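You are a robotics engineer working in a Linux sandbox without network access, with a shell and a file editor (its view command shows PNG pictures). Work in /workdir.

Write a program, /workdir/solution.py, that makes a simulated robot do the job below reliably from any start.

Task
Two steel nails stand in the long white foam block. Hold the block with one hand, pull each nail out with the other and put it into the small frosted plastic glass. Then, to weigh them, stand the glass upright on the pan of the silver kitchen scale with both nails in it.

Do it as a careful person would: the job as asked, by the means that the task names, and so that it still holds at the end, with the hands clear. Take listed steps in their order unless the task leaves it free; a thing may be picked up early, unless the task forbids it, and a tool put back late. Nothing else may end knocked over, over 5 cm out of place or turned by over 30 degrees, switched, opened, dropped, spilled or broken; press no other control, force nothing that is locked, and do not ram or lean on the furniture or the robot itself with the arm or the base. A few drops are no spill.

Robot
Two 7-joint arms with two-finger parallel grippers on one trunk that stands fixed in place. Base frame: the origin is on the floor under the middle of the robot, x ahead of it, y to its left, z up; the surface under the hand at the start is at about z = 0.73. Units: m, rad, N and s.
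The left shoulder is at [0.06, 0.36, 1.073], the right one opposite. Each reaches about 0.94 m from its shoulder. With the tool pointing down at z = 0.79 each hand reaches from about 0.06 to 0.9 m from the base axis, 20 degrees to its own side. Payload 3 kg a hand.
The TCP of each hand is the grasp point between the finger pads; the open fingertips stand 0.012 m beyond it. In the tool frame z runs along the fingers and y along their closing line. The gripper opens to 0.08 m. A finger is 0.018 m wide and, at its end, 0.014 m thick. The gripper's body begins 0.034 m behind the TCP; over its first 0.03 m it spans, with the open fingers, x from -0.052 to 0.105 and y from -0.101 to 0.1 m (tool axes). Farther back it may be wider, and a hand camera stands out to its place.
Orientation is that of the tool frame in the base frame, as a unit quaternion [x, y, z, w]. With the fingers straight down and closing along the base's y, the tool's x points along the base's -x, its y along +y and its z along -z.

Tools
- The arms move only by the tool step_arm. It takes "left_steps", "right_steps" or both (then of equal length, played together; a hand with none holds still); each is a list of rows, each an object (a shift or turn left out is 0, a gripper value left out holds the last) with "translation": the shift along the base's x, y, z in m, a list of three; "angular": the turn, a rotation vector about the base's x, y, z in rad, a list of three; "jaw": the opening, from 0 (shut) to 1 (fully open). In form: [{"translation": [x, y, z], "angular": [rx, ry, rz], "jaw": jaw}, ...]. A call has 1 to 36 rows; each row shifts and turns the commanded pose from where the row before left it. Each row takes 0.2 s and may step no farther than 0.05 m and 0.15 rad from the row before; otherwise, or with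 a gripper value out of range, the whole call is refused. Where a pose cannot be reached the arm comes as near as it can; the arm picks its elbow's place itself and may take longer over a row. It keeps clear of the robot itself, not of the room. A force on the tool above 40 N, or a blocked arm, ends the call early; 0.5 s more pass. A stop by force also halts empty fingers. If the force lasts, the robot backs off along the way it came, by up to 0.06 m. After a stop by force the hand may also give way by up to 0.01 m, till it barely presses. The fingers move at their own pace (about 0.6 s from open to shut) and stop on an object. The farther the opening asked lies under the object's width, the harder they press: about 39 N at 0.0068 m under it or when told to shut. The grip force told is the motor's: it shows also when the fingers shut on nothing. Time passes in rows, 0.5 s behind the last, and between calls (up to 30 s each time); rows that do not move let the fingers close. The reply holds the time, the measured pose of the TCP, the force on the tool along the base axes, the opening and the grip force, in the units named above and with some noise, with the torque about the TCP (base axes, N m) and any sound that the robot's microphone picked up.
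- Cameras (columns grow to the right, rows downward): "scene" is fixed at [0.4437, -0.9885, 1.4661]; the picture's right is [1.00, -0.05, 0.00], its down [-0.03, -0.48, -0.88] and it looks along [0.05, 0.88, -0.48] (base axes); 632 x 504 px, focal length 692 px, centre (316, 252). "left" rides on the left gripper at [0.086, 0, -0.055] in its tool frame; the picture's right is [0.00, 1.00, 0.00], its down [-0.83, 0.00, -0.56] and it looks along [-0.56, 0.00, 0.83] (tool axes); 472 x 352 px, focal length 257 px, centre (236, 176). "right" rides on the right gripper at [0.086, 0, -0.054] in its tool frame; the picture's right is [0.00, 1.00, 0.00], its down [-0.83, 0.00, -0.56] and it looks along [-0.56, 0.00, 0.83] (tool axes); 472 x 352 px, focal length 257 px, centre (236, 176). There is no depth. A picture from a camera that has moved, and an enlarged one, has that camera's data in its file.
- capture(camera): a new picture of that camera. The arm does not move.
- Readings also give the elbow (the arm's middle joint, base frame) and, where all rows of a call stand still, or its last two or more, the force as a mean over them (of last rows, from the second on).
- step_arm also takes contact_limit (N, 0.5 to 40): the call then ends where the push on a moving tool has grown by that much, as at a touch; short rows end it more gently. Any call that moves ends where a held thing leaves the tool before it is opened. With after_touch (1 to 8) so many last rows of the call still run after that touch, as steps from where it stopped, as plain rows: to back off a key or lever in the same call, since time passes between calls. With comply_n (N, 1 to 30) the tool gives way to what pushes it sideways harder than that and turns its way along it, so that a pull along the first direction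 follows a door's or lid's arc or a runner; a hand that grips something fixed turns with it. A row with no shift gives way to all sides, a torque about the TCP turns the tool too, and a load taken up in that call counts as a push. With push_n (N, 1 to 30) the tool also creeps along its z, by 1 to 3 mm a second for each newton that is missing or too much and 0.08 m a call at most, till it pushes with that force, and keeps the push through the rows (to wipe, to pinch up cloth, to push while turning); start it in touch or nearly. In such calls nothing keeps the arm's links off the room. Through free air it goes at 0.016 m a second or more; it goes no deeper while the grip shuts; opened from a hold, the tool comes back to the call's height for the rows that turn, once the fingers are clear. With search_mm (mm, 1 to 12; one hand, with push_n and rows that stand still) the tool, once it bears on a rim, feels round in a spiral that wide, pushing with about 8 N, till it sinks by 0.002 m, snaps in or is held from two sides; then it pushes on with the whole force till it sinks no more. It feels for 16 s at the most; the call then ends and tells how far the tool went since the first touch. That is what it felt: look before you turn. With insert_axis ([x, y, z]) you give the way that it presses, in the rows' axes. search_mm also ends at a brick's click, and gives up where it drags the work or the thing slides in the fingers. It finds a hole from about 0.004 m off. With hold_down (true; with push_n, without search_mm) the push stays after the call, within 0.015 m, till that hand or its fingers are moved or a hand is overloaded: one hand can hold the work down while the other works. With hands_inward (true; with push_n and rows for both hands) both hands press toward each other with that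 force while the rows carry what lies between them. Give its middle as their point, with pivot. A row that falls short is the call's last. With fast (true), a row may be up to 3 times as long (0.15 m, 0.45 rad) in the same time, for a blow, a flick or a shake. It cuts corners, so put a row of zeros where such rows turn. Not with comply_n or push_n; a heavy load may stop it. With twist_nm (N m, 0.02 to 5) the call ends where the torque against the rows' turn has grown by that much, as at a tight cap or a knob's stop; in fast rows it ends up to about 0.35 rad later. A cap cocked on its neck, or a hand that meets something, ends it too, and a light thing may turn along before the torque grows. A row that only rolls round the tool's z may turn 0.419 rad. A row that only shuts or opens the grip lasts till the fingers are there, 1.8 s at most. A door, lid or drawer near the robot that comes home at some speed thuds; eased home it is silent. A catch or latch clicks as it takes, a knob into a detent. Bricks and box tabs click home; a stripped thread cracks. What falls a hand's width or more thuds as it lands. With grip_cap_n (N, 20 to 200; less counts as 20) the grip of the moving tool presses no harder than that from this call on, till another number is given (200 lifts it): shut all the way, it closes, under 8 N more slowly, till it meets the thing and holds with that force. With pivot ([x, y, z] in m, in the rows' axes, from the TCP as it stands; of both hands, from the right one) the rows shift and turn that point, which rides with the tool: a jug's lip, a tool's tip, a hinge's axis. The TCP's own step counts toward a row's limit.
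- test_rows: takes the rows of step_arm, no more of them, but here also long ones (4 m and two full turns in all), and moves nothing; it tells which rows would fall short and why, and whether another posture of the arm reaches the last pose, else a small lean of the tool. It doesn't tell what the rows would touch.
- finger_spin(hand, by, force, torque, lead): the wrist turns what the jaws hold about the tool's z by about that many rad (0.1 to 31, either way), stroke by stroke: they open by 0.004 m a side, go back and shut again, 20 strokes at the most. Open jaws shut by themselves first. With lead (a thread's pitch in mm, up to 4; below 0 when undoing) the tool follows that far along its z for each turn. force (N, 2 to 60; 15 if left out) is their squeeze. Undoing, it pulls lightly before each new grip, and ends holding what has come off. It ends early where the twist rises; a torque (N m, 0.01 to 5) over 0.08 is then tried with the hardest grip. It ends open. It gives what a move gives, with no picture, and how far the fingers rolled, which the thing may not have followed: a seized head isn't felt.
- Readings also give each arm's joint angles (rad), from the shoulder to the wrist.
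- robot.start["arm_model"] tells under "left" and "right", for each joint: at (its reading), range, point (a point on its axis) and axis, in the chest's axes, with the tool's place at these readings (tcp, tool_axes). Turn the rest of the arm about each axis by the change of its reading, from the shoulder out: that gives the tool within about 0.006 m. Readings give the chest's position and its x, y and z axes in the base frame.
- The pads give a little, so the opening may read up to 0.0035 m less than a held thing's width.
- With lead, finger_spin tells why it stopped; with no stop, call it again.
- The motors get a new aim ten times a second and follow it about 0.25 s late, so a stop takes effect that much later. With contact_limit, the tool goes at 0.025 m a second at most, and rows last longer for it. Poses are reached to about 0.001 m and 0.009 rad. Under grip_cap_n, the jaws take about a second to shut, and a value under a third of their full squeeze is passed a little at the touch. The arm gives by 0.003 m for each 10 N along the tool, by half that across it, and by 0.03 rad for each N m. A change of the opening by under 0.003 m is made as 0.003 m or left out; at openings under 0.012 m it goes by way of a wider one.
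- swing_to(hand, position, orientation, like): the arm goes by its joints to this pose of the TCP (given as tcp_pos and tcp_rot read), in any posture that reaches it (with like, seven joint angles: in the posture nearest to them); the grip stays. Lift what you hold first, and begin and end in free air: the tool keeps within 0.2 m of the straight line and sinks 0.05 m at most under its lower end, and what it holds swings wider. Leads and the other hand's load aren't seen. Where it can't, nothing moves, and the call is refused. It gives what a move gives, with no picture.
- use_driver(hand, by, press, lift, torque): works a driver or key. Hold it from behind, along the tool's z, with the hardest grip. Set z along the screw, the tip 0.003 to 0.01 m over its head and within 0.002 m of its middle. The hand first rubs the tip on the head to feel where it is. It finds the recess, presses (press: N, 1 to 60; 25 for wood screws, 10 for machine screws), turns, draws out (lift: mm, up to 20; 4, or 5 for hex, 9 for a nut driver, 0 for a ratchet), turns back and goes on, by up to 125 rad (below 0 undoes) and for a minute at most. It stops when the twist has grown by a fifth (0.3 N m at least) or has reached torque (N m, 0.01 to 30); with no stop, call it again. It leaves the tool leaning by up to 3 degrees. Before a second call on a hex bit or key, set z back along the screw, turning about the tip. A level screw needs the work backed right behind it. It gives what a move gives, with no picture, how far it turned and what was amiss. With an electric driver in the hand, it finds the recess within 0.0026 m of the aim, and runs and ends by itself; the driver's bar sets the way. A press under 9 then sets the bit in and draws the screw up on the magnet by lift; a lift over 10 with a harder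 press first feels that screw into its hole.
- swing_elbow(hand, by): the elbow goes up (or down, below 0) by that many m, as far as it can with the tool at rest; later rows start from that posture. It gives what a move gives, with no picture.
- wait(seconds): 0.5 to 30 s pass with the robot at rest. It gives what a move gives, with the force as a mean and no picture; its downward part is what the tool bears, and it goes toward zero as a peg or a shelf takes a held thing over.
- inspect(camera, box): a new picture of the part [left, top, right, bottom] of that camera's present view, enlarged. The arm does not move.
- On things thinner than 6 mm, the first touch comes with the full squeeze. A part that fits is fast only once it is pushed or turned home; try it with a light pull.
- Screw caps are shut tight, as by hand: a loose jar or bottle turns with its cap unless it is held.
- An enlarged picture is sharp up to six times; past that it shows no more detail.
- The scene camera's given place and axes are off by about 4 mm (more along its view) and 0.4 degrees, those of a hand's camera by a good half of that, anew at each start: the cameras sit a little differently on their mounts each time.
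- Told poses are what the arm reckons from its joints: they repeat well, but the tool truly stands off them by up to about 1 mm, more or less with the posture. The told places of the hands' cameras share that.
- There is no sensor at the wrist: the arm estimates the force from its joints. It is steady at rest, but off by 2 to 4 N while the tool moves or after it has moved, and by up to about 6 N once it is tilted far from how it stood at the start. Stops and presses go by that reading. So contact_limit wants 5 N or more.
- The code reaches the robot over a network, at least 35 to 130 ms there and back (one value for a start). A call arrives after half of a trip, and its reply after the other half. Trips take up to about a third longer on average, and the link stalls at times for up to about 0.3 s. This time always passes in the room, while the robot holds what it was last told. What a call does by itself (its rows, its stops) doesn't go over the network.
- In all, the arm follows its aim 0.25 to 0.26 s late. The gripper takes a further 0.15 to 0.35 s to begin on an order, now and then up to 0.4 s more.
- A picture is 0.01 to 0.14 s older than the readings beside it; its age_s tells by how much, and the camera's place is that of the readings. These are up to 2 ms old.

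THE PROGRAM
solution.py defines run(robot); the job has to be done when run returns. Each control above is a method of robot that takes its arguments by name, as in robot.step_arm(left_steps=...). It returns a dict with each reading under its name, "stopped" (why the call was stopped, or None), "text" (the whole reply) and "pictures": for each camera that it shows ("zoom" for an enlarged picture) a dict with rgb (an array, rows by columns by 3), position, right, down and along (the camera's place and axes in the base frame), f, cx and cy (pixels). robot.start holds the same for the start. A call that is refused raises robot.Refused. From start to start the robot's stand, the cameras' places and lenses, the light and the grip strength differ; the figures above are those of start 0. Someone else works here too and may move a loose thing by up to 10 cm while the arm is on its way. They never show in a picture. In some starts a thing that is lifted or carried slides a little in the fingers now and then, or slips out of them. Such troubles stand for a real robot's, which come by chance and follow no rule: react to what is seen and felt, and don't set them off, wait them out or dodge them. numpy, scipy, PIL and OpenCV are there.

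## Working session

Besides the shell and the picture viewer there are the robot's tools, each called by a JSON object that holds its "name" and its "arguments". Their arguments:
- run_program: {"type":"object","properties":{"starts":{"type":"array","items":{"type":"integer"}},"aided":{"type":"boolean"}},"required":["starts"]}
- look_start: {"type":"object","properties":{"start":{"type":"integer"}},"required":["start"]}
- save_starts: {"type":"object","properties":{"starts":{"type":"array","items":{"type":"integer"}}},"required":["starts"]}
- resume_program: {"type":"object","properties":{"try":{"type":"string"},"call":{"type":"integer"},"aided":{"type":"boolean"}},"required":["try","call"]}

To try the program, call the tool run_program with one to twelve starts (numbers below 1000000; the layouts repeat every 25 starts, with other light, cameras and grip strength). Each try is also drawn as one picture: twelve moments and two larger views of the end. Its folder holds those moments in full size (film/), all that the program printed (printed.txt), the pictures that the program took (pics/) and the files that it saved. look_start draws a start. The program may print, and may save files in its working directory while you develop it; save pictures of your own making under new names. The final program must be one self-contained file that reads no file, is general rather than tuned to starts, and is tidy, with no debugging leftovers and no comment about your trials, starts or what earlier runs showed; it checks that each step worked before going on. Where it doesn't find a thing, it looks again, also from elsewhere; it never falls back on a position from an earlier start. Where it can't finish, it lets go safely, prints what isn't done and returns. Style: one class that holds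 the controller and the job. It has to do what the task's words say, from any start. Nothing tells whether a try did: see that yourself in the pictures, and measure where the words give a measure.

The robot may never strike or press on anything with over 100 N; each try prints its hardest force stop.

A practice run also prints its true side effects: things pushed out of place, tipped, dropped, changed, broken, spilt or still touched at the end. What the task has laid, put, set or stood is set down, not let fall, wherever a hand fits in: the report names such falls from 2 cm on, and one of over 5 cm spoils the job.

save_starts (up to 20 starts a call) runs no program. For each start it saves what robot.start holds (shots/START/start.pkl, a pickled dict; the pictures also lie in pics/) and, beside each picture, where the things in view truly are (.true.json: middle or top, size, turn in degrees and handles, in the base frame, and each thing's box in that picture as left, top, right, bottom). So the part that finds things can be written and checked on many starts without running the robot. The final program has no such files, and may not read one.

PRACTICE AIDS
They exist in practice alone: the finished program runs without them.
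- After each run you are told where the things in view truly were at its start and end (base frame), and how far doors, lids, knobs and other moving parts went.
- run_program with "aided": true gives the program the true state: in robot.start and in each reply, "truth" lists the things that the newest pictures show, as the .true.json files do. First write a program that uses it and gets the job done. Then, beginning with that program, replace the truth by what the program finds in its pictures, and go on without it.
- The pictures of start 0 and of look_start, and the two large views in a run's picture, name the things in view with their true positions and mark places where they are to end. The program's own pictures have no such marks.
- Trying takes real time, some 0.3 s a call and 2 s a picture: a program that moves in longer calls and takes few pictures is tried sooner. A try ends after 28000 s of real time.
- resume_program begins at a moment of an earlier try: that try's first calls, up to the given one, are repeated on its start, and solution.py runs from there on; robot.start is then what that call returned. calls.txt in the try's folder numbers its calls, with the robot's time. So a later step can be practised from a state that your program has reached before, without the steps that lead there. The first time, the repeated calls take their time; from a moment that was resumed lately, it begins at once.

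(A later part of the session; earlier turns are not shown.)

```bash
cd /workdir; cut -c1-190 runs/016_start13/log.txt
```

```text
1.6 l park>travel>move [0.5   0.339 1.03 ] -0/0 w 0.08/0.08 g 0.1/0.0 F [0.2, -1.2, 0.9]  
2.8 r first_sight>travel>move [ 0.607 -0.14   1.048] 10/-5 w 0.08/0.08 g 0.2/0.0 F [-1.0, -0.3, 2.6]  
      pic 0 right search_bench>first_sight>look
         find_block [0.7475, 0.0497, -0.4893]
      pic 1 right search_bench>first_sight>look
         find_glass [0.747, -0.102]
4.2 l park>travel>move [0.501 0.341 1.03 ] 0/-0 w 0.08/0.08 g 0.1/0.2 F [0.1, -0.4, 0.1]  
6.9 r first_sight>travel>move [ 0.727 -0.062  0.986] 79/10 w 0.08/0.08 g 0.2/0.1 F [-0.8, 1.0, 1.1]  
      pic 2 right watch_block>first_sight>look
         find_block [0.7498, 0.0462, -0.1789]
         find_standing_nails [[0.795, 0.0461], [0.7014, 0.0476]]
9.3 l hold_block>travel>move [0.556 0.047 0.931] 0/38 w 0.08/0.08 g 0.1/0.1 F [1.3, -2.1, 0.4]  
10.5 l fill_glass>hold_block>move [0.591 0.046 0.842] -1/38 w 0.08/0.08 g 0.1/0.0 F [0.7, -2.4, -1.2]  
      pic 3 right hold_block>block_is_still_there>look
         find_block [0.7496, 0.0461, -0.2374]
13.5 l fill_glass>hold_block>move [0.626 0.048 0.8  ] -1/38 w 0.08/0.08 g 0.1/0.0 F [0.8, -2.0, -1.1]  
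      pic 4 right hold_block>block_is_still_there>look
         find_block [0.7518, 0.0472, -0.1653]
15.4 l fill_glass>hold_block>jaw [0.626 0.048 0.8  ] -1/38 w 0.056/0.08 g 0.0/0.0 F [0.8, -2.1, -1.1]  
17.2 l fill_glass>hold_block>jaw [0.626 0.048 0.8  ] -1/38 w 0.051/0.08 g 0.0/0.0 F [0.8, -2.0, -1.2]  
18.6 l fill_glass>hold_block>jaw [0.626 0.048 0.8  ] -1/38 w 0.0451/0.08 g 2.4/0.0 F [0.8, -2.2, -0.5]  
19.9 l fill_glass>hold_block>jaw [0.626 0.048 0.8  ] -1/38 w 0.0448/0.08 g 2.0/0.0 F [0.9, -2.0, -0.8]  
24.1 r pull_nail>travel>move [ 0.749 -0.104  0.95 ] 213/-0 w 0.0448/0.08 g 2.2/0.2 F [-3.0, 1.2, 1.7]  
25.9 r pull_nail>travel>move [0.702 0.047 0.905] 212/0 w 0.0448/0.0358 g 2.3/0.0 F [-0.1, 0.8, 2.2]  
      pic 5 right fill_glass>pull_nail>look
         find_standing_nails [[0.7046, 0.0522]]
28.4 r fill_glass>pull_nail>move [0.704 0.053 0.859] 213/0 w 0.0448/0.0358 g 1.9/0.1 F [-1.0, 0.1, 1.2]  
30.2 r fill_glass>pull_nail>jaw [0.704 0.052 0.858] 213/-0 w 0.045/0.0026 g 2.0/27.7 F [-0.6, 0.5, 1.2]  
31.8 r loosen_nail>move_to_height>move [0.704 0.053 0.868] 213/-0 w 0.0448/0.0026 g 2.0/28.2 F [-0.8, 0.4, 2.2]  ['heard: pop']
33.1 r pull_nail>move_to_height>move [0.704 0.053 0.899] 213/-0 w 0.0448/0.0026 g 1.8/27.4 F [1.6, 1.1, 1.7]  
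         gap_between 0.0338
34.7 r put_nail_in_glass>travel>move [ 0.744 -0.103  0.9  ] 201/-7 w 0.045/0.0026 g 1.7/28.0 F [-0.7, 0.3, 0.9]  
      pic 6 right glass_is_still_there>first_sight>look
         find_glass [0.753, -0.099]
   FALSE glass_is_still_there right
         gap_between 0.0392
35.6 r put_nail_in_glass>travel>move [ 0.751 -0.1    0.899] 200/-7 w 0.0448/0.0026 g 1.7/28.2 F [-0.9, -0.5, 1.0]  
      pic 7 right glass_is_still_there>first_sight>look
         find_glass [0.754, -0.099]
37.2 r fill_glass>put_nail_in_glass>move [ 0.752 -0.1    0.836] 201/-7 w 0.0448/0.0026 g 2.1/28.1 F [0.3, -0.4, 2.0]  
      pic 8 right glass_is_still_there>first_sight>look
         find_glass [0.752, -0.0995]
38.5 r fill_glass>put_nail_in_glass>move [ 0.75  -0.1    0.812] 201/-7 w 0.0448/0.0026 g 1.8/27.9 F [0.0, 0.0, 2.3]  
40.3 r fill_glass>put_nail_in_glass>jaw [ 0.75  -0.1    0.811] 201/-7 w 0.045/0.0125 g 2.1/0.0 F [0.8, -0.5, 2.0]  
41.9 r put_nail_in_glass>move_to_height>move [ 0.749 -0.101  0.899] 200/-7 w 0.045/0.0125 g 2.0/0.0 F [-0.5, 0.7, 1.2]  
43.4 r count_nails_in_glass>travel>move [ 0.714 -0.113  0.904] 201/-34 w 0.045/0.0795 g 2.9/0.1 F [-1.0, 2.9, 1.4]  
      pic 9 right glass_is_still_there>first_sight>look
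         find_glass [0.7515, -0.099]
      pic 10 right fill_glass>count_nails_in_glass>look
      pic 11 right fill_glass>count_nails_in_glass>magnify
         find_glass [0.749, -0.0995]
         glass_nail_scores [1.0, 0.1128000020980835, 0.10869999974966049]
45.8 r pull_nail>travel>move [0.795 0.047 0.905] 209/-15 w 0.0448/0.0358 g 2.2/0.0 F [-1.2, 0.8, 1.5]  
      pic 12 right fill_glass>pull_nail>look
         find_standing_nails [[0.7983, 0.0505]]
48.3 r fill_glass>pull_nail>move [0.798 0.05  0.858] 209/-15 w 0.045/0.0358 g 2.0/0.0 F [0.3, 2.2, 2.2]  
50.0 r fill_glass>pull_nail>jaw [0.798 0.05  0.858] 209/-15 w 0.045/0.0026 g 1.8/27.7 F [0.2, 2.2, 2.7]  
51.6 r loosen_nail>move_to_height>move [0.798 0.05  0.866] 209/-15 w 0.0448/0.0026 g 1.9/27.5 F [-0.7, 1.5, -0.5]  
52.7 r loosen_nail>move_to_height>move [0.799 0.05  0.86 ] 209/-15 w 0.045/0.0026 g 1.7/28.1 F [-0.2, 0.5, 1.9]  
54.4 l pull_nail>loosen_nail>jaw [0.626 0.048 0.8  ] -0/38 w 0.043/0.0024 g 3.5/28.1 F [2.0, -1.5, -1.0]  
55.8 r loosen_nail>move_to_height>move [0.798 0.05  0.867] 209/-15 w 0.043/0.0024 g 3.7/28.1 F [0.5, 1.7, 1.4]  ['heard: pop']
57.1 r pull_nail>move_to_height>move [0.799 0.05  0.901] 209/-15 w 0.043/0.0024 g 3.3/27.5 F [-0.9, 1.4, 0.6]  
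         gap_between 0.041
58.6 r put_nail_in_glass>travel>move [ 0.754 -0.098  0.899] 201/-8 w 0.0429/0.0024 g 2.3/27.6 F [0.1, 0.5, 0.1]  
      pic 13 right glass_is_still_there>first_sight>look
         find_glass [0.7515, -0.0985]
60.2 r fill_glass>put_nail_in_glass>move [ 0.754 -0.098  0.835] 201/-8 w 0.0429/0.0024 g 3.7/28.1 F [-1.1, -0.2, 2.9]  
      pic 14 right glass_is_still_there>first_sight>look
         find_glass [0.751, -0.1]
61.5 r fill_glass>put_nail_in_glass>move [ 0.754 -0.098  0.812] 201/-8 w 0.043/0.0024 g 2.7/28.5 F [-2.1, -1.0, 1.1]  
63.2 r fill_glass>put_nail_in_glass>jaw [ 0.754 -0.098  0.812] 201/-8 w 0.043/0.0125 g 4.1/0.0 F [-2.1, -1.1, 1.2]  
64.8 r put_nail_in_glass>move_to_height>move [ 0.753 -0.099  0.9  ] 201/-8 w 0.043/0.0125 g 3.0/0.1 F [-0.9, -0.3, 0.5]  
66.8 r count_nails_in_glass>travel>move [ 0.714 -0.114  0.902] 201/-34 w 0.043/0.0798 g 3.3/0.0 F [-2.4, 0.7, 1.6]  
      pic 15 right glass_is_still_there>first_sight>look
         find_glass [0.7515, -0.0995]
      pic 16 right fill_glass>count_nails_in_glass>look
      pic 17 right fill_glass>count_nails_in_glass>magnify
         find_glass [0.749, -0.1]
         glass_nail_scores [1.0, 1.0, 0.1331000030040741]
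69.2 l fill_glass>release_block>jaw [0.626 0.048 0.8  ] -1/38 w 0.0798/0.0798 g 0.1/0.2 F [1.7, -1.8, -1.2]  
70.2 l fill_glass>release_block>move [0.577 0.049 0.859] -0/38 w 0.0798/0.0798 g 0.1/0.1 F [1.7, -0.5, -0.9]  
71.3 l travel>move_to_height>move [0.576 0.048 0.901] -1/38 w 0.0798/0.0798 g 0.0/0.1 F [1.1, -2.1, -2.0]  
73.7 l park>travel>move [0.5   0.341 1.03 ] -0/0 w 0.0798/0.0798 g 0.1/0.1 F [-0.6, -0.7, 0.6]  
76.7 l first_sight>travel>move [0.406 0.284 1.042] -85/15 w 0.0798/0.0798 g 0.1/0.0 F [1.7, 0.3, 1.3]  
      pic 18 left search_bench>first_sight>look
         find_pan [0.4124, -0.0215]
79.1 r take_glass>travel>move [ 0.752 -0.099  0.9  ] 176/-0 w 0.0798/0.0798 g 0.1/0.2 F [0.3, 0.5, 1.1]  
      pic 19 right glass_is_still_there>first_sight>look
         find_glass [0.7525, -0.1005]
80.2 r weigh>take_glass>move [ 0.753 -0.101  0.831] 176/-0 w 0.0798/0.0798 g 0.0/0.0 F [-0.7, 0.2, 1.5]  
      pic 20 right glass_is_still_there>first_sight>look
         find_glass [0.7515, -0.101]
82.9 r weigh>take_glass>move [ 0.751 -0.101  0.782] 176/-0 w 0.0798/0.0798 g 0.2/0.0 F [-2.1, -0.5, 1.9]  
84.6 r weigh>take_glass>jaw [ 0.751 -0.101  0.782] 176/-0 w 0.0798/0.0598 g 0.0/0.1 F [-1.1, 1.4, 0.9]  
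86.2 r weigh>take_glass>jaw [ 0.751 -0.101  0.783] 176/-0 w 0.0798/0.0554 g 0.1/7.5 F [-0.6, 1.5, 1.2]  
      pic 21 left carry_glass>pan_is_still_there>look
         find_pan [0.4121, -0.0224]
87.8 r carry_glass>move_to_height>move [ 0.751 -0.101  0.813] 176/0 w 0.0798/0.0554 g 0.0/6.6 F [-0.6, 1.2, 1.1]  
92.0 r weigh>carry_glass>move [ 0.413 -0.022  0.813] 176/0 w 0.0798/0.0554 g 0.1/6.8 F [1.2, 0.4, 0.2]  
      pic 22 left carry_glass>pan_is_still_there>look
         find_pan [0.4122, -0.0309]
94.0 r set_down>move_to_height>move [ 0.413 -0.022  0.8  ] 176/0 w 0.0798/0.0554 g 0.1/6.5 F [-0.5, 0.8, 1.7] stopped in row 5 (right hand): the force on the tool changed by as much as  
   FALSE move right [  0.413  -0.022   0.798 175.643   0.106] 0.003
95.7 r weigh>jaw [ 0.413 -0.022  0.8  ] 176/0 w 0.0798/0.08 g 0.1/0.0 F [-0.5, 0.8, 1.8]  
97.5 r weigh>move_to_height>move [ 0.413 -0.022  0.92 ] 176/0 w 0.0798/0.08 g 0.2/0.0 F [0.2, -0.1, 1.8]  
      pic 23 right glass_is_still_there>first_sight>look
         find_glass None
98.8 r first_sight>travel>move [ 0.453 -0.025  0.967] 175/-15 w 0.0798/0.08 g 0.0/0.0 F [-1.5, 1.3, 1.5]  
      pic 24 right glass_is_still_there>first_sight>look
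         find_glass None
100.0 r first_sight>travel>move [ 0.502 -0.024  0.966] 176/-15 w 0.0798/0.08 g 0.1/0.1 F [-1.3, 0.4, 2.8]  
      pic 25 right glass_is_still_there>first_sight>look
         find_glass None
102.2 r first_sight>travel>move [ 0.454 -0.095  0.965] 176/-15 w 0.0798/0.08 g 0.1/0.0 F [-1.2, 1.1, 0.6]  
      pic 26 right glass_is_still_there>first_sight>look
         find_glass None
103.9 r first_sight>travel>move [0.502 0.025 0.966] 175/-15 w 0.0798/0.08 g 0.1/0.0 F [-1.1, 1.0, 2.6]  
      pic 27 right glass_is_still_there>first_sight>look
         find_glass [0.413, -0.022]
   FALSE glass_is_still_there right
      pic 28 left weigh>pan_is_still_there>look
         find_pan [0.4118, -0.0312]
106.8 r count_nails_in_glass>travel>move [ 0.385 -0.05   0.921] 224/-34 w 0.0798/0.08 g 0.1/0.0 F [-1.0, 2.3, 1.6]  
      pic 29 right glass_is_still_there>first_sight>look
         find_glass [0.4125, -0.02]
      pic 30 right weigh>count_nails_in_glass>look
      pic 31 right weigh>count_nails_in_glass>magnify
         find_glass [0.411, -0.0215]
         glass_nail_scores [1.0, 1.0, 0.2289000004529953]
```

View /workdir/runs/016_start13/film.png

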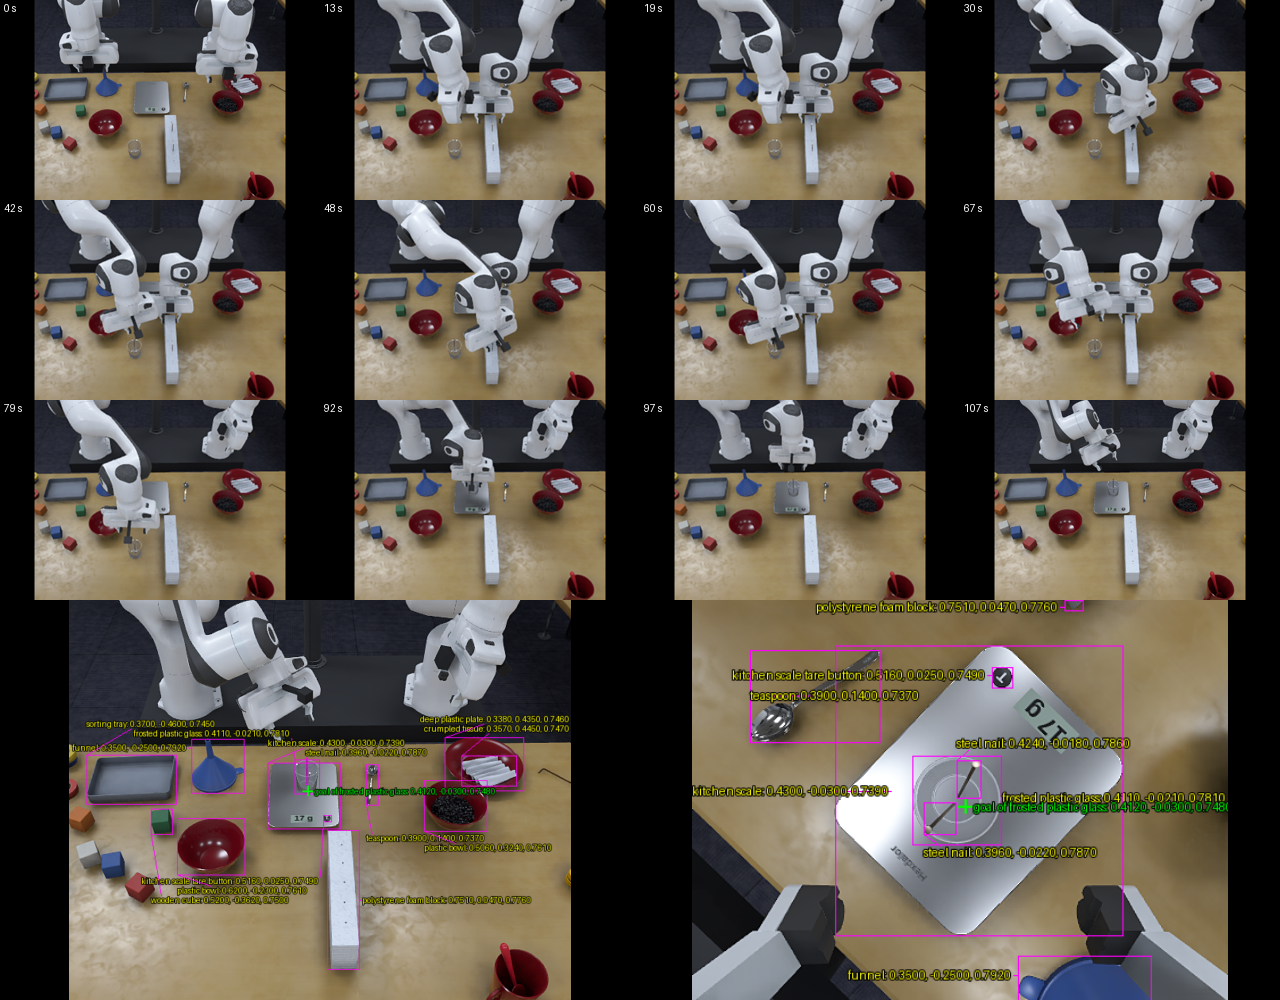

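{"name": "run_program", "arguments": {"starts": [14,15,16,17,18,19,20,21,22,23,24,25]}}

```text
start 14: the program ran to its end; ended at 104 s after 86 calls; force stops 0; side effects: none; picture: runs/017_start14/film.png
truly, at the start (base frame, m): polystyrene foam block middle [0.75, 0.15, 0.776], turned -180.0 degrees; frosted plastic glass middle [0.75, 0.0, 0.763], turned 90.0 degrees; kitchen scale pan top [0.412, 0.07, 0.748], turned 90.0 degrees; plastic bowl middle [0.62, -0.13, 0.761], turned 90.0 degrees; wooden cube middle [0.52, -0.262, 0.75], turned 98.0 degrees; wooden cube middle [0.705, -0.275, 0.75], turned 60.0 degrees; wooden cube middle [0.645, -0.345, 0.75], turned 102.0 degrees; plastic bowl middle [0.506, 0.424, 0.761], turned 90.0 degrees; wooden cube middle [0.615, -0.405, 0.75], turned 117.0 degrees; teaspoon middle [0.39, 0.24, 0.737], turned 170.0 degrees; steel nail middle [0.701, 0.153, 0.835], turned -180.0 degrees; kitchen scale tare button middle [0.516, 0.125, 0.749], slid to -0.0 (shut 0.0, open 0.002); wooden cube middle [0.51, -0.452, 0.75], turned 68.0 degrees; wooden cube middle [0.715, -0.46, 0.75], turned 131.0 degrees; sorting tray middle [0.37, -0.36, 0.745], turned 93.0 degrees; crumpled tissue middle [0.357, 0.545, 0.747], its own corners [[0.382, 0.6, 0.752], [0.391, 0.606, 0.759], [0.292, 0.575, 0.739], [0.296, 0.576, 0.734]], 28% lying open
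truly, at the end (base frame, m): polystyrene foam block middle [0.75, 0.151, 0.776], turned 180.0 degrees; frosted plastic glass middle [0.409, 0.067, 0.781], turned 90.0 degrees; kitchen scale pan top [0.412, 0.07, 0.748], turned 90.0 degrees; steel nail middle [0.395, 0.064, 0.787], turned -173.0 degrees; steel nail middle [0.422, 0.073, 0.786], turned -164.0 degrees; kitchen scale middle [0.43, 0.07, 0.739], turned 90.0 degrees; kitchen scale tare button middle [0.516, 0.125, 0.749], slid to -0.0 (shut 0.0, open 0.002); funnel middle [0.35, -0.15, 0.792], turned 110.0 degrees; teaspoon middle [0.39, 0.24, 0.737], turned 170.0 degrees; plastic bowl middle [0.62, -0.13, 0.761], turned 90.0 degrees; plastic bowl middle [0.506, 0.424, 0.761], turned 90.0 degrees; wooden cube middle [0.52, -0.262, 0.75], turned 98.0 degrees; crumpled tissue middle [0.357, 0.545, 0.747], its own corners [[0.382, 0.6, 0.752], [0.391, 0.606, 0.759], [0.292, 0.575, 0.739], [0.296, 0.576, 0.734]], 28% lying open; deep plastic plate middle [0.338, 0.535, 0.746], turned 90.0 degrees; sorting tray middle [0.37, -0.36, 0.745], turned 93.0 degrees
truly, parts that move: kitchen scale tare button slides from 0 (shut) to 2 (open) mm: -0 at the start, -0 to -0 on the way, -0 at the end
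Done: the glass stands on the scale with both nails in it.

start 15: the program ran to its end; ended at 101 s after 83 calls; force stops 0; side effects: none; picture: runs/017_start15/film.png
truly, at the start (base frame, m): polystyrene foam block middle [0.75, 0.1, 0.776], turned -180.0 degrees; frosted plastic glass middle [0.75, -0.05, 0.763], turned 90.0 degrees; kitchen scale pan top [0.412, 0.02, 0.748], turned 90.0 degrees; steel nail middle [0.701, 0.103, 0.835], turned -180.0 degrees; plastic bowl middle [0.506, 0.374, 0.761], turned 90.0 degrees; plastic bowl middle [0.62, -0.18, 0.761], turned 90.0 degrees; wooden cube middle [0.52, -0.312, 0.75], turned 98.0 degrees; wooden cube middle [0.705, -0.325, 0.75], turned 60.0 degrees; steel nail middle [0.795, 0.102, 0.835], turned -180.0 degrees; wooden cube middle [0.645, -0.395, 0.75], turned 102.0 degrees; kitchen scale tare button middle [0.516, 0.075, 0.749], slid to -0.0 (shut 0.0, open 0.002); wooden cube middle [0.615, -0.455, 0.75], turned 117.0 degrees; funnel middle [0.35, -0.2, 0.792], turned 110.0 degrees; teaspoon middle [0.39, 0.19, 0.737], turned 170.0 degrees; wooden cube middle [0.51, -0.502, 0.75], turned 68.0 degrees; sorting tray middle [0.37, -0.41, 0.745], turned 93.0 degrees
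truly, at the end (base frame, m): polystyrene foam block middle [0.75, 0.099, 0.776], turned 180.0 degrees; frosted plastic glass middle [0.41, 0.021, 0.781], turned 90.0 degrees; kitchen scale pan top [0.412, 0.02, 0.748], turned 90.0 degrees; steel nail middle [0.396, 0.017, 0.787], turned 170.0 degrees; steel nail middle [0.422, 0.028, 0.786], turned 173.0 degrees; kitchen scale middle [0.43, 0.02, 0.739], turned 90.0 degrees; kitchen scale tare button middle [0.516, 0.075, 0.749], slid to -0.0 (shut 0.0, open 0.002); funnel middle [0.35, -0.2, 0.792], turned 110.0 degrees; teaspoon middle [0.39, 0.19, 0.737], turned 170.0 degrees; plastic bowl middle [0.506, 0.374, 0.761], turned 90.0 degrees; plastic bowl middle [0.62, -0.18, 0.761], turned 90.0 degrees; crumpled tissue middle [0.357, 0.495, 0.747], its own corners [[0.381, 0.55, 0.752], [0.391, 0.556, 0.759], [0.292, 0.525, 0.739], [0.296, 0.526, 0.734]], 28% lying open; deep plastic plate middle [0.338, 0.485, 0.746], turned 90.0 degrees; wooden cube middle [0.52, -0.312, 0.75], turned 98.0 degrees; sorting tray middle [0.37, -0.41, 0.745], turned 93.0 degrees
truly, parts that move: kitchen scale tare button slides from 0 (shut) to 2 (open) mm: -0 at the start, -0 to -0 on the way, -0 at the end
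Done: the glass stands on the scale with both nails in it.

start 16: the program ran to its end; ended at 103 s after 83 calls; force stops 0; side effects: none; picture: runs/017_start16/film.png
truly, at the start (base frame, m): polystyrene foam block middle [0.75, 0.05, 0.776], turned -180.0 degrees; frosted plastic glass middle [0.75, -0.1, 0.763], turned 90.0 degrees; kitchen scale pan top [0.412, -0.03, 0.748], turned 90.0 degrees; plastic bowl middle [0.62, -0.23, 0.761], turned 90.0 degrees; steel nail middle [0.701, 0.053, 0.835], turned -180.0 degrees; wooden cube middle [0.52, -0.362, 0.75], turned 98.0 degrees; plastic bowl middle [0.506, 0.324, 0.761], turned 90.0 degrees; steel nail middle [0.795, 0.052, 0.835], turned -180.0 degrees; funnel middle [0.35, -0.25, 0.792], turned 110.0 degrees; wooden cube middle [0.705, -0.375, 0.75], turned 60.0 degrees; kitchen scale middle [0.43, -0.03, 0.739], turned 90.0 degrees; kitchen scale tare button middle [0.516, 0.025, 0.749], slid to -0.0 (shut 0.0, open 0.002); wooden cube middle [0.645, -0.445, 0.75], turned 102.0 degrees; plastic spoon middle [0.932, 0.346, 0.785], turned 31.0 degrees; wooden cube middle [0.615, -0.505, 0.75], turned 117.0 degrees; teaspoon middle [0.39, 0.14, 0.737], turned 170.0 degrees
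truly, at the end (base frame, m): polystyrene foam block middle [0.75, 0.052, 0.776], turned -180.0 degrees; frosted plastic glass middle [0.409, -0.033, 0.781], turned 90.0 degrees; kitchen scale pan top [0.412, -0.03, 0.748], turned 90.0 degrees; steel nail middle [0.396, -0.037, 0.787], turned 154.0 degrees; steel nail middle [0.422, -0.028, 0.786], turned -176.0 degrees; kitchen scale middle [0.43, -0.03, 0.739], turned 90.0 degrees; kitchen scale tare button middle [0.516, 0.025, 0.749], slid to -0.0 (shut 0.0, open 0.002); funnel middle [0.35, -0.25, 0.792], turned 110.0 degrees; teaspoon middle [0.39, 0.14, 0.737], turned 170.0 degrees; plastic bowl middle [0.506, 0.324, 0.761], turned 90.0 degrees; plastic bowl middle [0.62, -0.23, 0.761], turned 90.0 degrees; crumpled tissue middle [0.357, 0.445, 0.747], its own corners [[0.381, 0.5, 0.752], [0.391, 0.506, 0.759], [0.292, 0.475, 0.739], [0.296, 0.476, 0.734]], 28% lying open; deep plastic plate middle [0.338, 0.435, 0.746], turned 90.0 degrees; wooden cube middle [0.52, -0.362, 0.75], turned 98.0 degrees; sorting tray middle [0.37, -0.46, 0.745], turned 93.0 degrees
truly, parts that move: kitchen scale tare button slides from 0 (shut) to 2 (open) mm: -0 at the start, -0 to -0 on the way, -0 at the end
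Done: the glass stands on the scale with both nails in it.

start 17: the program ran to its end; ended at 94 s after 83 calls; force stops 0; side effects: none; picture: runs/017_start17/film.png
truly, at the start (base frame, m): polystyrene foam block middle [0.75, 0.15, 0.776], turned -180.0 degrees; frosted plastic glass middle [0.75, 0.0, 0.763], turned 90.0 degrees; kitchen scale pan top [0.412, 0.07, 0.748], turned 90.0 degrees; plastic bowl middle [0.62, -0.13, 0.761], turned 90.0 degrees; wooden cube middle [0.705, -0.275, 0.75], turned 60.0 degrees; wooden cube middle [0.52, -0.262, 0.75], turned 98.0 degrees; wooden cube middle [0.645, -0.345, 0.75], turned 102.0 degrees; plastic bowl middle [0.506, 0.424, 0.761], turned 90.0 degrees; wooden cube middle [0.615, -0.405, 0.75], turned 117.0 degrees; funnel middle [0.35, -0.15, 0.792], turned 110.0 degrees; steel nail middle [0.701, 0.153, 0.835], turned -180.0 degrees; wooden cube middle [0.51, -0.452, 0.75], turned 68.0 degrees; teaspoon middle [0.39, 0.24, 0.737], turned 170.0 degrees; wooden cube middle [0.715, -0.46, 0.75], turned 131.0 degrees; kitchen scale tare button middle [0.516, 0.125, 0.749], slid to -0.0 (shut 0.0, open 0.002); sorting tray middle [0.37, -0.36, 0.745], turned 93.0 degrees
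truly, at the end (base frame, m): polystyrene foam block middle [0.75, 0.149, 0.776], turned 180.0 degrees; frosted plastic glass middle [0.408, 0.072, 0.781], turned 90.0 degrees; kitchen scale pan top [0.412, 0.07, 0.748], turned 90.0 degrees; steel nail middle [0.394, 0.067, 0.787], turned 168.0 degrees; steel nail middle [0.42, 0.081, 0.787], turned -172.0 degrees; kitchen scale middle [0.43, 0.07, 0.739], turned 90.0 degrees; kitchen scale tare button middle [0.516, 0.125, 0.749], slid to -0.0 (shut 0.0, open 0.002); funnel middle [0.35, -0.15, 0.792], turned 110.0 degrees; teaspoon middle [0.39, 0.24, 0.737], turned 170.0 degrees; plastic bowl middle [0.506, 0.424, 0.761], turned 90.0 degrees; plastic bowl middle [0.62, -0.13, 0.761], turned 90.0 degrees; wooden cube middle [0.52, -0.262, 0.75], turned 98.0 degrees; crumpled tissue middle [0.357, 0.545, 0.747], its own corners [[0.381, 0.6, 0.752], [0.391, 0.606, 0.759], [0.292, 0.575, 0.739], [0.296, 0.576, 0.734]], 28% lying open; deep plastic plate middle [0.338, 0.535, 0.746], turned 90.0 degrees; sorting tray middle [0.37, -0.36, 0.745], turned 93.0 degrees
truly, parts that move: kitchen scale tare button slides from 0 (shut) to 2 (open) mm: -0 at the start, -0 to -0 on the way, -0 at the end
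Done: the glass stands on the scale with both nails in it.

start 18: the program ran to its end; ended at 95 s after 83 calls; force stops 0; side effects: none; picture: runs/017_start18/film.png
truly, at the start (base frame, m): polystyrene foam block middle [0.75, 0.05, 0.776], turned -180.0 degrees; frosted plastic glass middle [0.75, -0.1, 0.763], turned 90.0 degrees; kitchen scale pan top [0.412, -0.03, 0.748], turned 90.0 degrees; wooden cube middle [0.52, -0.362, 0.75], turned 98.0 degrees; plastic bowl middle [0.62, -0.23, 0.761], turned 90.0 degrees; plastic bowl middle [0.506, 0.324, 0.761], turned 90.0 degrees; steel nail middle [0.701, 0.053, 0.835], turned -180.0 degrees; funnel middle [0.35, -0.25, 0.792], turned 110.0 degrees; wooden cube middle [0.645, -0.445, 0.75], turned 102.0 degrees; wooden cube middle [0.705, -0.375, 0.75], turned 60.0 degrees; steel nail middle [0.795, 0.052, 0.835], turned -180.0 degrees; wooden cube middle [0.615, -0.505, 0.75], turned 117.0 degrees; kitchen scale tare button middle [0.516, 0.025, 0.749], slid to -0.0 (shut 0.0, open 0.002); sorting tray middle [0.37, -0.46, 0.745], turned 93.0 degrees; teaspoon middle [0.39, 0.14, 0.737], turned 170.0 degrees; wooden cube middle [0.51, -0.552, 0.75], turned 68.0 degrees
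truly, at the end (base frame, m): polystyrene foam block middle [0.75, 0.049, 0.776], turned 180.0 degrees; frosted plastic glass middle [0.409, -0.031, 0.781], turned 90.0 degrees; kitchen scale pan top [0.412, -0.03, 0.748], turned 90.0 degrees; steel nail middle [0.395, -0.035, 0.787], turned 169.0 degrees; steel nail middle [0.421, -0.025, 0.786], turned 172.0 degrees; kitchen scale middle [0.43, -0.03, 0.739], turned 90.0 degrees; kitchen scale tare button middle [0.516, 0.025, 0.749], slid to -0.0 (shut 0.0, open 0.002); funnel middle [0.35, -0.25, 0.792], turned 110.0 degrees; teaspoon middle [0.39, 0.14, 0.737], turned 170.0 degrees; plastic bowl middle [0.506, 0.324, 0.761], turned 90.0 degrees; plastic bowl middle [0.62, -0.23, 0.761], turned 90.0 degrees; crumpled tissue middle [0.357, 0.445, 0.747], its own corners [[0.381, 0.5, 0.752], [0.391, 0.506, 0.759], [0.292, 0.475, 0.739], [0.296, 0.476, 0.734]], 28% lying open; deep plastic plate middle [0.338, 0.435, 0.746], turned 90.0 degrees; wooden cube middle [0.52, -0.362, 0.75], turned 98.0 degrees; sorting tray middle [0.37, -0.46, 0.745], turned 93.0 degrees
truly, parts that move: kitchen scale tare button slides from 0 (shut) to 2 (open) mm: -0 at the start, -0 to -0 on the way, -0 at the end; measuring tape hook slides from 0 (shut) to 45 (open) mm: -0 at the start, -0 to -0 on the way, -0 at the end
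Done: the glass stands on the scale with both nails in it.

start 19: the program ran to its end; ended at 93 s after 84 calls; force stops 0; side effects: none; picture: runs/017_start19/film.png
truly, at the start (base frame, m): polystyrene foam block middle [0.75, 0.15, 0.776], turned -180.0 degrees; frosted plastic glass middle [0.75, 0.0, 0.763], turned 90.0 degrees; kitchen scale pan top [0.412, 0.07, 0.748], turned 90.0 degrees; teaspoon middle [0.39, 0.24, 0.737], turned 170.0 degrees; plastic bowl middle [0.506, 0.424, 0.761], turned 90.0 degrees; plastic bowl middle [0.62, -0.13, 0.761], turned 90.0 degrees; kitchen scale tare button middle [0.516, 0.125, 0.749], slid to -0.0 (shut 0.0, open 0.002); funnel middle [0.35, -0.15, 0.792], turned 110.0 degrees; kitchen scale middle [0.43, 0.07, 0.739], turned 90.0 degrees; wooden cube middle [0.52, -0.262, 0.75], turned 98.0 degrees; steel nail middle [0.701, 0.153, 0.835], turned -180.0 degrees; crumpled tissue middle [0.357, 0.545, 0.747], its own corners [[0.382, 0.6, 0.752], [0.391, 0.606, 0.759], [0.292, 0.575, 0.739], [0.296, 0.576, 0.734]], 28% lying open; deep plastic plate middle [0.338, 0.535, 0.746], turned 90.0 degrees; wooden cube middle [0.705, -0.275, 0.75], turned 60.0 degrees; wooden cube middle [0.645, -0.345, 0.75], turned 102.0 degrees; steel nail middle [0.795, 0.152, 0.835], turned -180.0 degrees
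truly, at the end (base frame, m): polystyrene foam block middle [0.824, 0.094, 0.776], turned 178.0 degrees; frosted plastic glass middle [0.409, 0.074, 0.781], turned 90.0 degrees; kitchen scale pan top [0.412, 0.07, 0.748], turned 90.0 degrees; steel nail middle [0.394, 0.073, 0.787], turned 174.0 degrees; steel nail middle [0.422, 0.079, 0.786], turned 176.0 degrees; kitchen scale middle [0.43, 0.07, 0.739], turned 90.0 degrees; kitchen scale tare button middle [0.516, 0.125, 0.749], slid to -0.0 (shut 0.0, open 0.002); funnel middle [0.35, -0.15, 0.792], turned 110.0 degrees; teaspoon middle [0.39, 0.24, 0.737], turned 170.0 degrees; plastic bowl middle [0.506, 0.424, 0.761], turned 90.0 degrees; plastic bowl middle [0.62, -0.13, 0.761], turned 90.0 degrees; wooden cube middle [0.52, -0.262, 0.75], turned 98.0 degrees; crumpled tissue middle [0.357, 0.545, 0.747], its own corners [[0.382, 0.6, 0.752], [0.391, 0.606, 0.759], [0.292, 0.575, 0.739], [0.296, 0.576, 0.734]], 28% lying open; deep plastic plate middle [0.338, 0.535, 0.746], turned 90.0 degrees; sorting tray middle [0.37, -0.36, 0.745], turned 93.0 degrees
truly, parts that move: kitchen scale tare button slides from 0 (shut) to 2 (open) mm: -0 at the start, -0 to -0 on the way, -0 at the end
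Done: the glass stands on the scale with both nails in it.

start 20: the program ran to its end; ended at 102 s after 83 calls; force stops 0; side effects: none; picture: runs/017_start20/film.png
truly, at the start (base frame, m): polystyrene foam block middle [0.75, 0.15, 0.776], turned -180.0 degrees; frosted plastic glass middle [0.75, 0.0, 0.763], turned 90.0 degrees; kitchen scale pan top [0.412, 0.07, 0.748], turned 90.0 degrees; plastic bowl middle [0.62, -0.13, 0.761], turned 90.0 degrees; wooden cube middle [0.705, -0.275, 0.75], turned 60.0 degrees; wooden cube middle [0.52, -0.262, 0.75], turned 98.0 degrees; wooden cube middle [0.645, -0.345, 0.75], turned 102.0 degrees; steel nail middle [0.701, 0.153, 0.835], turned -180.0 degrees; plastic bowl middle [0.506, 0.424, 0.761], turned 90.0 degrees; wooden cube middle [0.615, -0.405, 0.75], turned 117.0 degrees; steel nail middle [0.795, 0.152, 0.835], turned -180.0 degrees; funnel middle [0.35, -0.15, 0.792], turned 110.0 degrees; kitchen scale tare button middle [0.516, 0.125, 0.749], slid to -0.0 (shut 0.0, open 0.002); wooden cube middle [0.715, -0.46, 0.75], turned 131.0 degrees; kitchen scale middle [0.43, 0.07, 0.739], turned 90.0 degrees; wooden cube middle [0.51, -0.452, 0.75], turned 68.0 degrees
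truly, at the end (base frame, m): polystyrene foam block middle [0.686, 0.142, 0.776], turned -180.0 degrees; frosted plastic glass middle [0.41, 0.072, 0.781], turned 90.0 degrees; kitchen scale pan top [0.412, 0.07, 0.748], turned 90.0 degrees; steel nail middle [0.397, 0.067, 0.786], turned 174.0 degrees; steel nail middle [0.424, 0.076, 0.787], turned 175.0 degrees; kitchen scale middle [0.43, 0.07, 0.739], turned 90.0 degrees; kitchen scale tare button middle [0.516, 0.125, 0.749], slid to -0.0 (shut 0.0, open 0.002); funnel middle [0.35, -0.15, 0.792], turned 110.0 degrees; teaspoon middle [0.39, 0.24, 0.737], turned 170.0 degrees; plastic bowl middle [0.506, 0.424, 0.761], turned 90.0 degrees; plastic bowl middle [0.62, -0.13, 0.761], turned 90.0 degrees; wooden cube middle [0.52, -0.262, 0.75], turned 98.0 degrees; crumpled tissue middle [0.357, 0.545, 0.747], its own corners [[0.382, 0.6, 0.752], [0.391, 0.606, 0.759], [0.292, 0.575, 0.739], [0.296, 0.576, 0.734]], 28% lying open; deep plastic plate middle [0.338, 0.535, 0.746], turned 90.0 degrees; sorting tray middle [0.37, -0.36, 0.745], turned 93.0 degrees
truly, parts that move: kitchen scale tare button slides from 0 (shut) to 2 (open) mm: -0 at the start, -0 to -0 on the way, -0 at the end
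Done: the glass stands on the scale with both nails in it.

start 21: the program ran to its end; ended at 103 s after 88 calls; force stops 0; side effects: none; picture: runs/017_start21/film.png
truly, at the start (base frame, m): polystyrene foam block middle [0.75, 0.15, 0.776], turned -180.0 degrees; frosted plastic glass middle [0.75, 0.0, 0.763], turned 90.0 degrees; kitchen scale pan top [0.412, 0.07, 0.748], turned 90.0 degrees; plastic bowl middle [0.506, 0.424, 0.761], turned 90.0 degrees; teaspoon middle [0.39, 0.24, 0.737], turned 170.0 degrees; kitchen scale tare button middle [0.516, 0.125, 0.749], slid to -0.0 (shut 0.0, open 0.002); plastic bowl middle [0.62, -0.13, 0.761], turned 90.0 degrees; wooden cube middle [0.52, -0.262, 0.75], turned 98.0 degrees; steel nail middle [0.701, 0.153, 0.835], turned -180.0 degrees; crumpled tissue middle [0.357, 0.545, 0.747], its own corners [[0.381, 0.6, 0.752], [0.391, 0.606, 0.759], [0.292, 0.575, 0.739], [0.296, 0.576, 0.734]], 28% lying open; kitchen scale middle [0.43, 0.07, 0.739], turned 90.0 degrees; deep plastic plate middle [0.338, 0.535, 0.746], turned 90.0 degrees; wooden cube middle [0.705, -0.275, 0.75], turned 60.0 degrees; wooden cube middle [0.645, -0.345, 0.75], turned 102.0 degrees; funnel middle [0.35, -0.15, 0.792], turned 110.0 degrees; wooden cube middle [0.615, -0.405, 0.75], turned 117.0 degrees
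truly, at the end (base frame, m): polystyrene foam block middle [0.75, 0.149, 0.776], turned 180.0 degrees; frosted plastic glass middle [0.406, 0.071, 0.781], turned 90.0 degrees; kitchen scale pan top [0.412, 0.07, 0.748], turned 90.0 degrees; steel nail middle [0.391, 0.065, 0.787], turned 173.0 degrees; steel nail middle [0.417, 0.078, 0.786], turned -179.0 degrees; kitchen scale middle [0.43, 0.07, 0.739], turned 90.0 degrees; kitchen scale tare button middle [0.516, 0.125, 0.749], slid to -0.0 (shut 0.0, open 0.002); funnel middle [0.35, -0.15, 0.792], turned 110.0 degrees; teaspoon middle [0.39, 0.24, 0.737], turned 170.0 degrees; plastic bowl middle [0.506, 0.424, 0.761], turned 90.0 degrees; plastic bowl middle [0.62, -0.13, 0.761], turned 90.0 degrees; wooden cube middle [0.52, -0.262, 0.75], turned 98.0 degrees; crumpled tissue middle [0.357, 0.545, 0.747], its own corners [[0.381, 0.6, 0.752], [0.391, 0.606, 0.759], [0.292, 0.575, 0.739], [0.296, 0.576, 0.734]], 28% lying open; deep plastic plate middle [0.338, 0.535, 0.746], turned 90.0 degrees; sorting tray middle [0.37, -0.36, 0.745], turned 93.0 degrees
truly, parts that move: kitchen scale tare button slides from 0 (shut) to 2 (open) mm: -0 at the start, -0 to -0 on the way, -0 at the end
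Done: the glass stands on the scale with both nails in it.

start 22: the program ran to its end; ended at 98 s after 86 calls; force stops 0; side effects: none; picture: runs/017_start22/film.png
truly, at the start (base frame, m): polystyrene foam block middle [0.75, 0.15, 0.776], turned -180.0 degrees; frosted plastic glass middle [0.75, 0.0, 0.763], turned 90.0 degrees; kitchen scale pan top [0.412, 0.07, 0.748], turned 90.0 degrees; plastic bowl middle [0.62, -0.13, 0.761], turned 90.0 degrees; wooden cube middle [0.52, -0.262, 0.75], turned 98.0 degrees; wooden cube middle [0.705, -0.275, 0.75], turned 60.0 degrees; wooden cube middle [0.645, -0.345, 0.75], turned 102.0 degrees; plastic bowl middle [0.506, 0.424, 0.761], turned 90.0 degrees; wooden cube middle [0.615, -0.405, 0.75], turned 117.0 degrees; funnel middle [0.35, -0.15, 0.792], turned 110.0 degrees; steel nail middle [0.701, 0.153, 0.835], turned -180.0 degrees; wooden cube middle [0.51, -0.452, 0.75], turned 68.0 degrees; wooden cube middle [0.715, -0.46, 0.75], turned 131.0 degrees; crumpled tissue middle [0.357, 0.545, 0.747], its own corners [[0.381, 0.6, 0.752], [0.391, 0.606, 0.759], [0.292, 0.575, 0.739], [0.296, 0.576, 0.734]], 28% lying open; sorting tray middle [0.37, -0.36, 0.745], turned 93.0 degrees; deep plastic plate middle [0.338, 0.535, 0.746], turned 90.0 degrees
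truly, at the end (base frame, m): polystyrene foam block middle [0.764, 0.103, 0.776], turned 179.0 degrees; frosted plastic glass middle [0.407, 0.07, 0.781], turned 90.0 degrees; kitchen scale pan top [0.412, 0.07, 0.748], turned 90.0 degrees; steel nail middle [0.394, 0.065, 0.786], turned 170.0 degrees; steel nail middle [0.421, 0.077, 0.787], turned -176.0 degrees; kitchen scale middle [0.43, 0.07, 0.739], turned 90.0 degrees; kitchen scale tare button middle [0.516, 0.125, 0.749], slid to -0.0 (shut 0.0, open 0.002); funnel middle [0.35, -0.15, 0.792], turned 110.0 degrees; teaspoon middle [0.39, 0.24, 0.737], turned 170.0 degrees; plastic bowl middle [0.506, 0.424, 0.761], turned 90.0 degrees; plastic bowl middle [0.62, -0.13, 0.761], turned 90.0 degrees; wooden cube middle [0.52, -0.262, 0.75], turned 98.0 degrees; crumpled tissue middle [0.357, 0.545, 0.747], its own corners [[0.381, 0.6, 0.752], [0.391, 0.606, 0.759], [0.292, 0.575, 0.739], [0.296, 0.576, 0.734]], 28% lying open; deep plastic plate middle [0.338, 0.535, 0.746], turned 90.0 degrees; sorting tray middle [0.37, -0.36, 0.745], turned 93.0 degrees
truly, parts that move: kitchen scale tare button slides from 0 (shut) to 2 (open) mm: -0 at the start, -0 to -0 on the way, -0 at the end
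Done: the glass stands on the scale with both nails in it.

start 23: the program ran to its end; ended at 94 s after 83 calls; force stops 0; side effects: none; picture: runs/017_start23/film.png
truly, at the start (base frame, m): polystyrene foam block middle [0.75, 0.15, 0.776], turned -180.0 degrees; frosted plastic glass middle [0.75, 0.0, 0.763], turned 90.0 degrees; kitchen scale pan top [0.412, 0.07, 0.748], turned 90.0 degrees; plastic bowl middle [0.506, 0.424, 0.761], turned 90.0 degrees; wooden cube middle [0.52, -0.262, 0.75], turned 98.0 degrees; plastic bowl middle [0.62, -0.13, 0.761], turned 90.0 degrees; funnel middle [0.35, -0.15, 0.792], turned 110.0 degrees; steel nail middle [0.701, 0.153, 0.835], turned -180.0 degrees; wooden cube middle [0.645, -0.345, 0.75], turned 102.0 degrees; wooden cube middle [0.705, -0.275, 0.75], turned 60.0 degrees; steel nail middle [0.795, 0.152, 0.835], turned -180.0 degrees; kitchen scale tare button middle [0.516, 0.125, 0.749], slid to -0.0 (shut 0.0, open 0.002); teaspoon middle [0.39, 0.24, 0.737], turned 170.0 degrees; sorting tray middle [0.37, -0.36, 0.745], turned 93.0 degrees; wooden cube middle [0.615, -0.405, 0.75], turned 117.0 degrees; crumpled tissue middle [0.357, 0.545, 0.747], its own corners [[0.381, 0.6, 0.752], [0.391, 0.606, 0.759], [0.292, 0.575, 0.739], [0.296, 0.576, 0.734]], 28% lying open
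truly, at the end (base frame, m): polystyrene foam block middle [0.75, 0.15, 0.776], turned -180.0 degrees; frosted plastic glass middle [0.408, 0.076, 0.781], turned 90.0 degrees; kitchen scale pan top [0.412, 0.07, 0.748], turned 90.0 degrees; steel nail middle [0.394, 0.07, 0.787], turned 155.0 degrees; steel nail middle [0.418, 0.085, 0.786], turned 174.0 degrees; kitchen scale middle [0.43, 0.07, 0.739], turned 90.0 degrees; kitchen scale tare button middle [0.516, 0.125, 0.749], slid to -0.0 (shut 0.0, open 0.002); funnel middle [0.35, -0.15, 0.792], turned 110.0 degrees; teaspoon middle [0.39, 0.24, 0.737], turned 170.0 degrees; plastic bowl middle [0.506, 0.424, 0.761], turned 90.0 degrees; plastic bowl middle [0.62, -0.13, 0.761], turned 90.0 degrees; wooden cube middle [0.52, -0.262, 0.75], turned 98.0 degrees; crumpled tissue middle [0.357, 0.545, 0.747], its own corners [[0.381, 0.6, 0.752], [0.391, 0.606, 0.759], [0.292, 0.575, 0.739], [0.296, 0.576, 0.734]], 28% lying open; deep plastic plate middle [0.338, 0.535, 0.746], turned 90.0 degrees; sorting tray middle [0.37, -0.36, 0.745], turned 93.0 degrees
truly, parts that move: kitchen scale tare button slides from 0 (shut) to 2 (open) mm: -0 at the start, -0 to -0 on the way, -0 at the end
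Done: the glass stands on the scale with both nails in it.

start 24: the program ran to its end; ended at 98 s after 84 calls; force stops 0; side effects: none; picture: runs/017_start24/film.png
truly, at the start (base frame, m): polystyrene foam block middle [0.75, 0.15, 0.776], turned -180.0 degrees; frosted plastic glass middle [0.75, 0.0, 0.763], turned 90.0 degrees; kitchen scale pan top [0.412, 0.07, 0.748], turned 90.0 degrees; plastic bowl middle [0.506, 0.424, 0.761], turned 90.0 degrees; plastic bowl middle [0.62, -0.13, 0.761], turned 90.0 degrees; steel nail middle [0.701, 0.153, 0.835], turned -180.0 degrees; wooden cube middle [0.705, -0.275, 0.75], turned 60.0 degrees; wooden cube middle [0.52, -0.262, 0.75], turned 98.0 degrees; steel nail middle [0.795, 0.152, 0.835], turned -180.0 degrees; crumpled tissue middle [0.357, 0.545, 0.747], its own corners [[0.382, 0.6, 0.752], [0.391, 0.606, 0.759], [0.292, 0.575, 0.739], [0.296, 0.576, 0.734]], 28% lying open; deep plastic plate middle [0.338, 0.535, 0.746], turned 90.0 degrees; wooden cube middle [0.645, -0.345, 0.75], turned 102.0 degrees; teaspoon middle [0.39, 0.24, 0.737], turned 170.0 degrees; kitchen scale tare button middle [0.516, 0.125, 0.749], slid to -0.0 (shut 0.0, open 0.002); funnel middle [0.35, -0.15, 0.792], turned 110.0 degrees; kitchen scale middle [0.43, 0.07, 0.739], turned 90.0 degrees
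truly, at the end (base frame, m): polystyrene foam block middle [0.75, 0.149, 0.776], turned 180.0 degrees; frosted plastic glass middle [0.41, 0.071, 0.781], turned 90.0 degrees; kitchen scale pan top [0.412, 0.07, 0.748], turned 90.0 degrees; steel nail middle [0.396, 0.07, 0.787], turned 170.0 degrees; steel nail middle [0.422, 0.077, 0.786], turned -154.0 degrees; kitchen scale middle [0.43, 0.07, 0.739], turned 90.0 degrees; kitchen scale tare button middle [0.516, 0.125, 0.749], slid to -0.0 (shut 0.0, open 0.002); funnel middle [0.35, -0.15, 0.792], turned 110.0 degrees; teaspoon middle [0.39, 0.24, 0.737], turned 170.0 degrees; plastic bowl middle [0.62, -0.13, 0.761], turned 90.0 degrees; plastic bowl middle [0.506, 0.424, 0.761], turned 90.0 degrees; wooden cube middle [0.52, -0.262, 0.75], turned 98.0 degrees; crumpled tissue middle [0.357, 0.545, 0.747], its own corners [[0.382, 0.6, 0.752], [0.391, 0.606, 0.759], [0.292, 0.575, 0.739], [0.296, 0.576, 0.734]], 28% lying open; deep plastic plate middle [0.338, 0.535, 0.746], turned 90.0 degrees; sorting tray middle [0.37, -0.36, 0.745], turned 93.0 degrees
truly, parts that move: kitchen scale tare button slides from 0 (shut) to 2 (open) mm: -0 at the start, -0 to -0 on the way, -0 at the end
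Done: the glass stands on the scale with both nails in it.

start 25: the program ran to its end; ended at 104 s after 88 calls; force stops 0; side effects: none; picture: runs/017_start25/film.png
truly, at the start (base frame, m): polystyrene foam block middle [0.75, 0.1, 0.776], turned -180.0 degrees; frosted plastic glass middle [0.75, -0.05, 0.763], turned 90.0 degrees; kitchen scale pan top [0.412, 0.02, 0.748], turned 90.0 degrees; steel nail middle [0.701, 0.103, 0.835], turned -180.0 degrees; steel nail middle [0.795, 0.102, 0.835], turned -180.0 degrees; plastic bowl middle [0.62, -0.18, 0.761], turned 90.0 degrees; plastic bowl middle [0.506, 0.374, 0.761], turned 90.0 degrees; wooden cube middle [0.705, -0.325, 0.75], turned 60.0 degrees; wooden cube middle [0.52, -0.312, 0.75], turned 98.0 degrees; wooden cube middle [0.645, -0.395, 0.75], turned 102.0 degrees; kitchen scale tare button middle [0.516, 0.075, 0.749], slid to -0.0 (shut 0.0, open 0.002); wooden cube middle [0.615, -0.455, 0.75], turned 117.0 degrees; teaspoon middle [0.39, 0.19, 0.737], turned 170.0 degrees; plastic spoon middle [0.932, 0.396, 0.785], turned 31.0 degrees; funnel middle [0.35, -0.2, 0.792], turned 110.0 degrees; large plastic mug middle [0.949, 0.39, 0.773], turned -60.0 degrees
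truly, at the end (base frame, m): polystyrene foam block middle [0.751, 0.102, 0.776], turned 180.0 degrees; frosted plastic glass middle [0.409, 0.02, 0.781], turned 90.0 degrees; kitchen scale pan top [0.412, 0.02, 0.748], turned 90.0 degrees; steel nail middle [0.394, 0.015, 0.787], turned 168.0 degrees; steel nail middle [0.422, 0.024, 0.786], turned -177.0 degrees; kitchen scale middle [0.43, 0.02, 0.739], turned 90.0 degrees; kitchen scale tare button middle [0.516, 0.075, 0.749], slid to -0.0 (shut 0.0, open 0.002); funnel middle [0.35, -0.2, 0.792], turned 110.0 degrees; teaspoon middle [0.39, 0.19, 0.737], turned 170.0 degrees; plastic bowl middle [0.506, 0.374, 0.761], turned 90.0 degrees; plastic bowl middle [0.62, -0.18, 0.761], turned 90.0 degrees; crumpled tissue middle [0.357, 0.495, 0.747], its own corners [[0.381, 0.55, 0.752], [0.391, 0.556, 0.759], [0.292, 0.525, 0.739], [0.296, 0.526, 0.734]], 28% lying open; deep plastic plate middle [0.338, 0.485, 0.746], turned 90.0 degrees; wooden cube middle [0.52, -0.312, 0.75], turned 98.0 degrees; sorting tray middle [0.37, -0.41, 0.745], turned 93.0 degrees
truly, parts that move: kitchen scale tare button slides from 0 (shut) to 2 (open) mm: -0 at the start, -0 to -0 on the way, -0 at the end
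Done: the glass stands on the scale with both nails in it.
```

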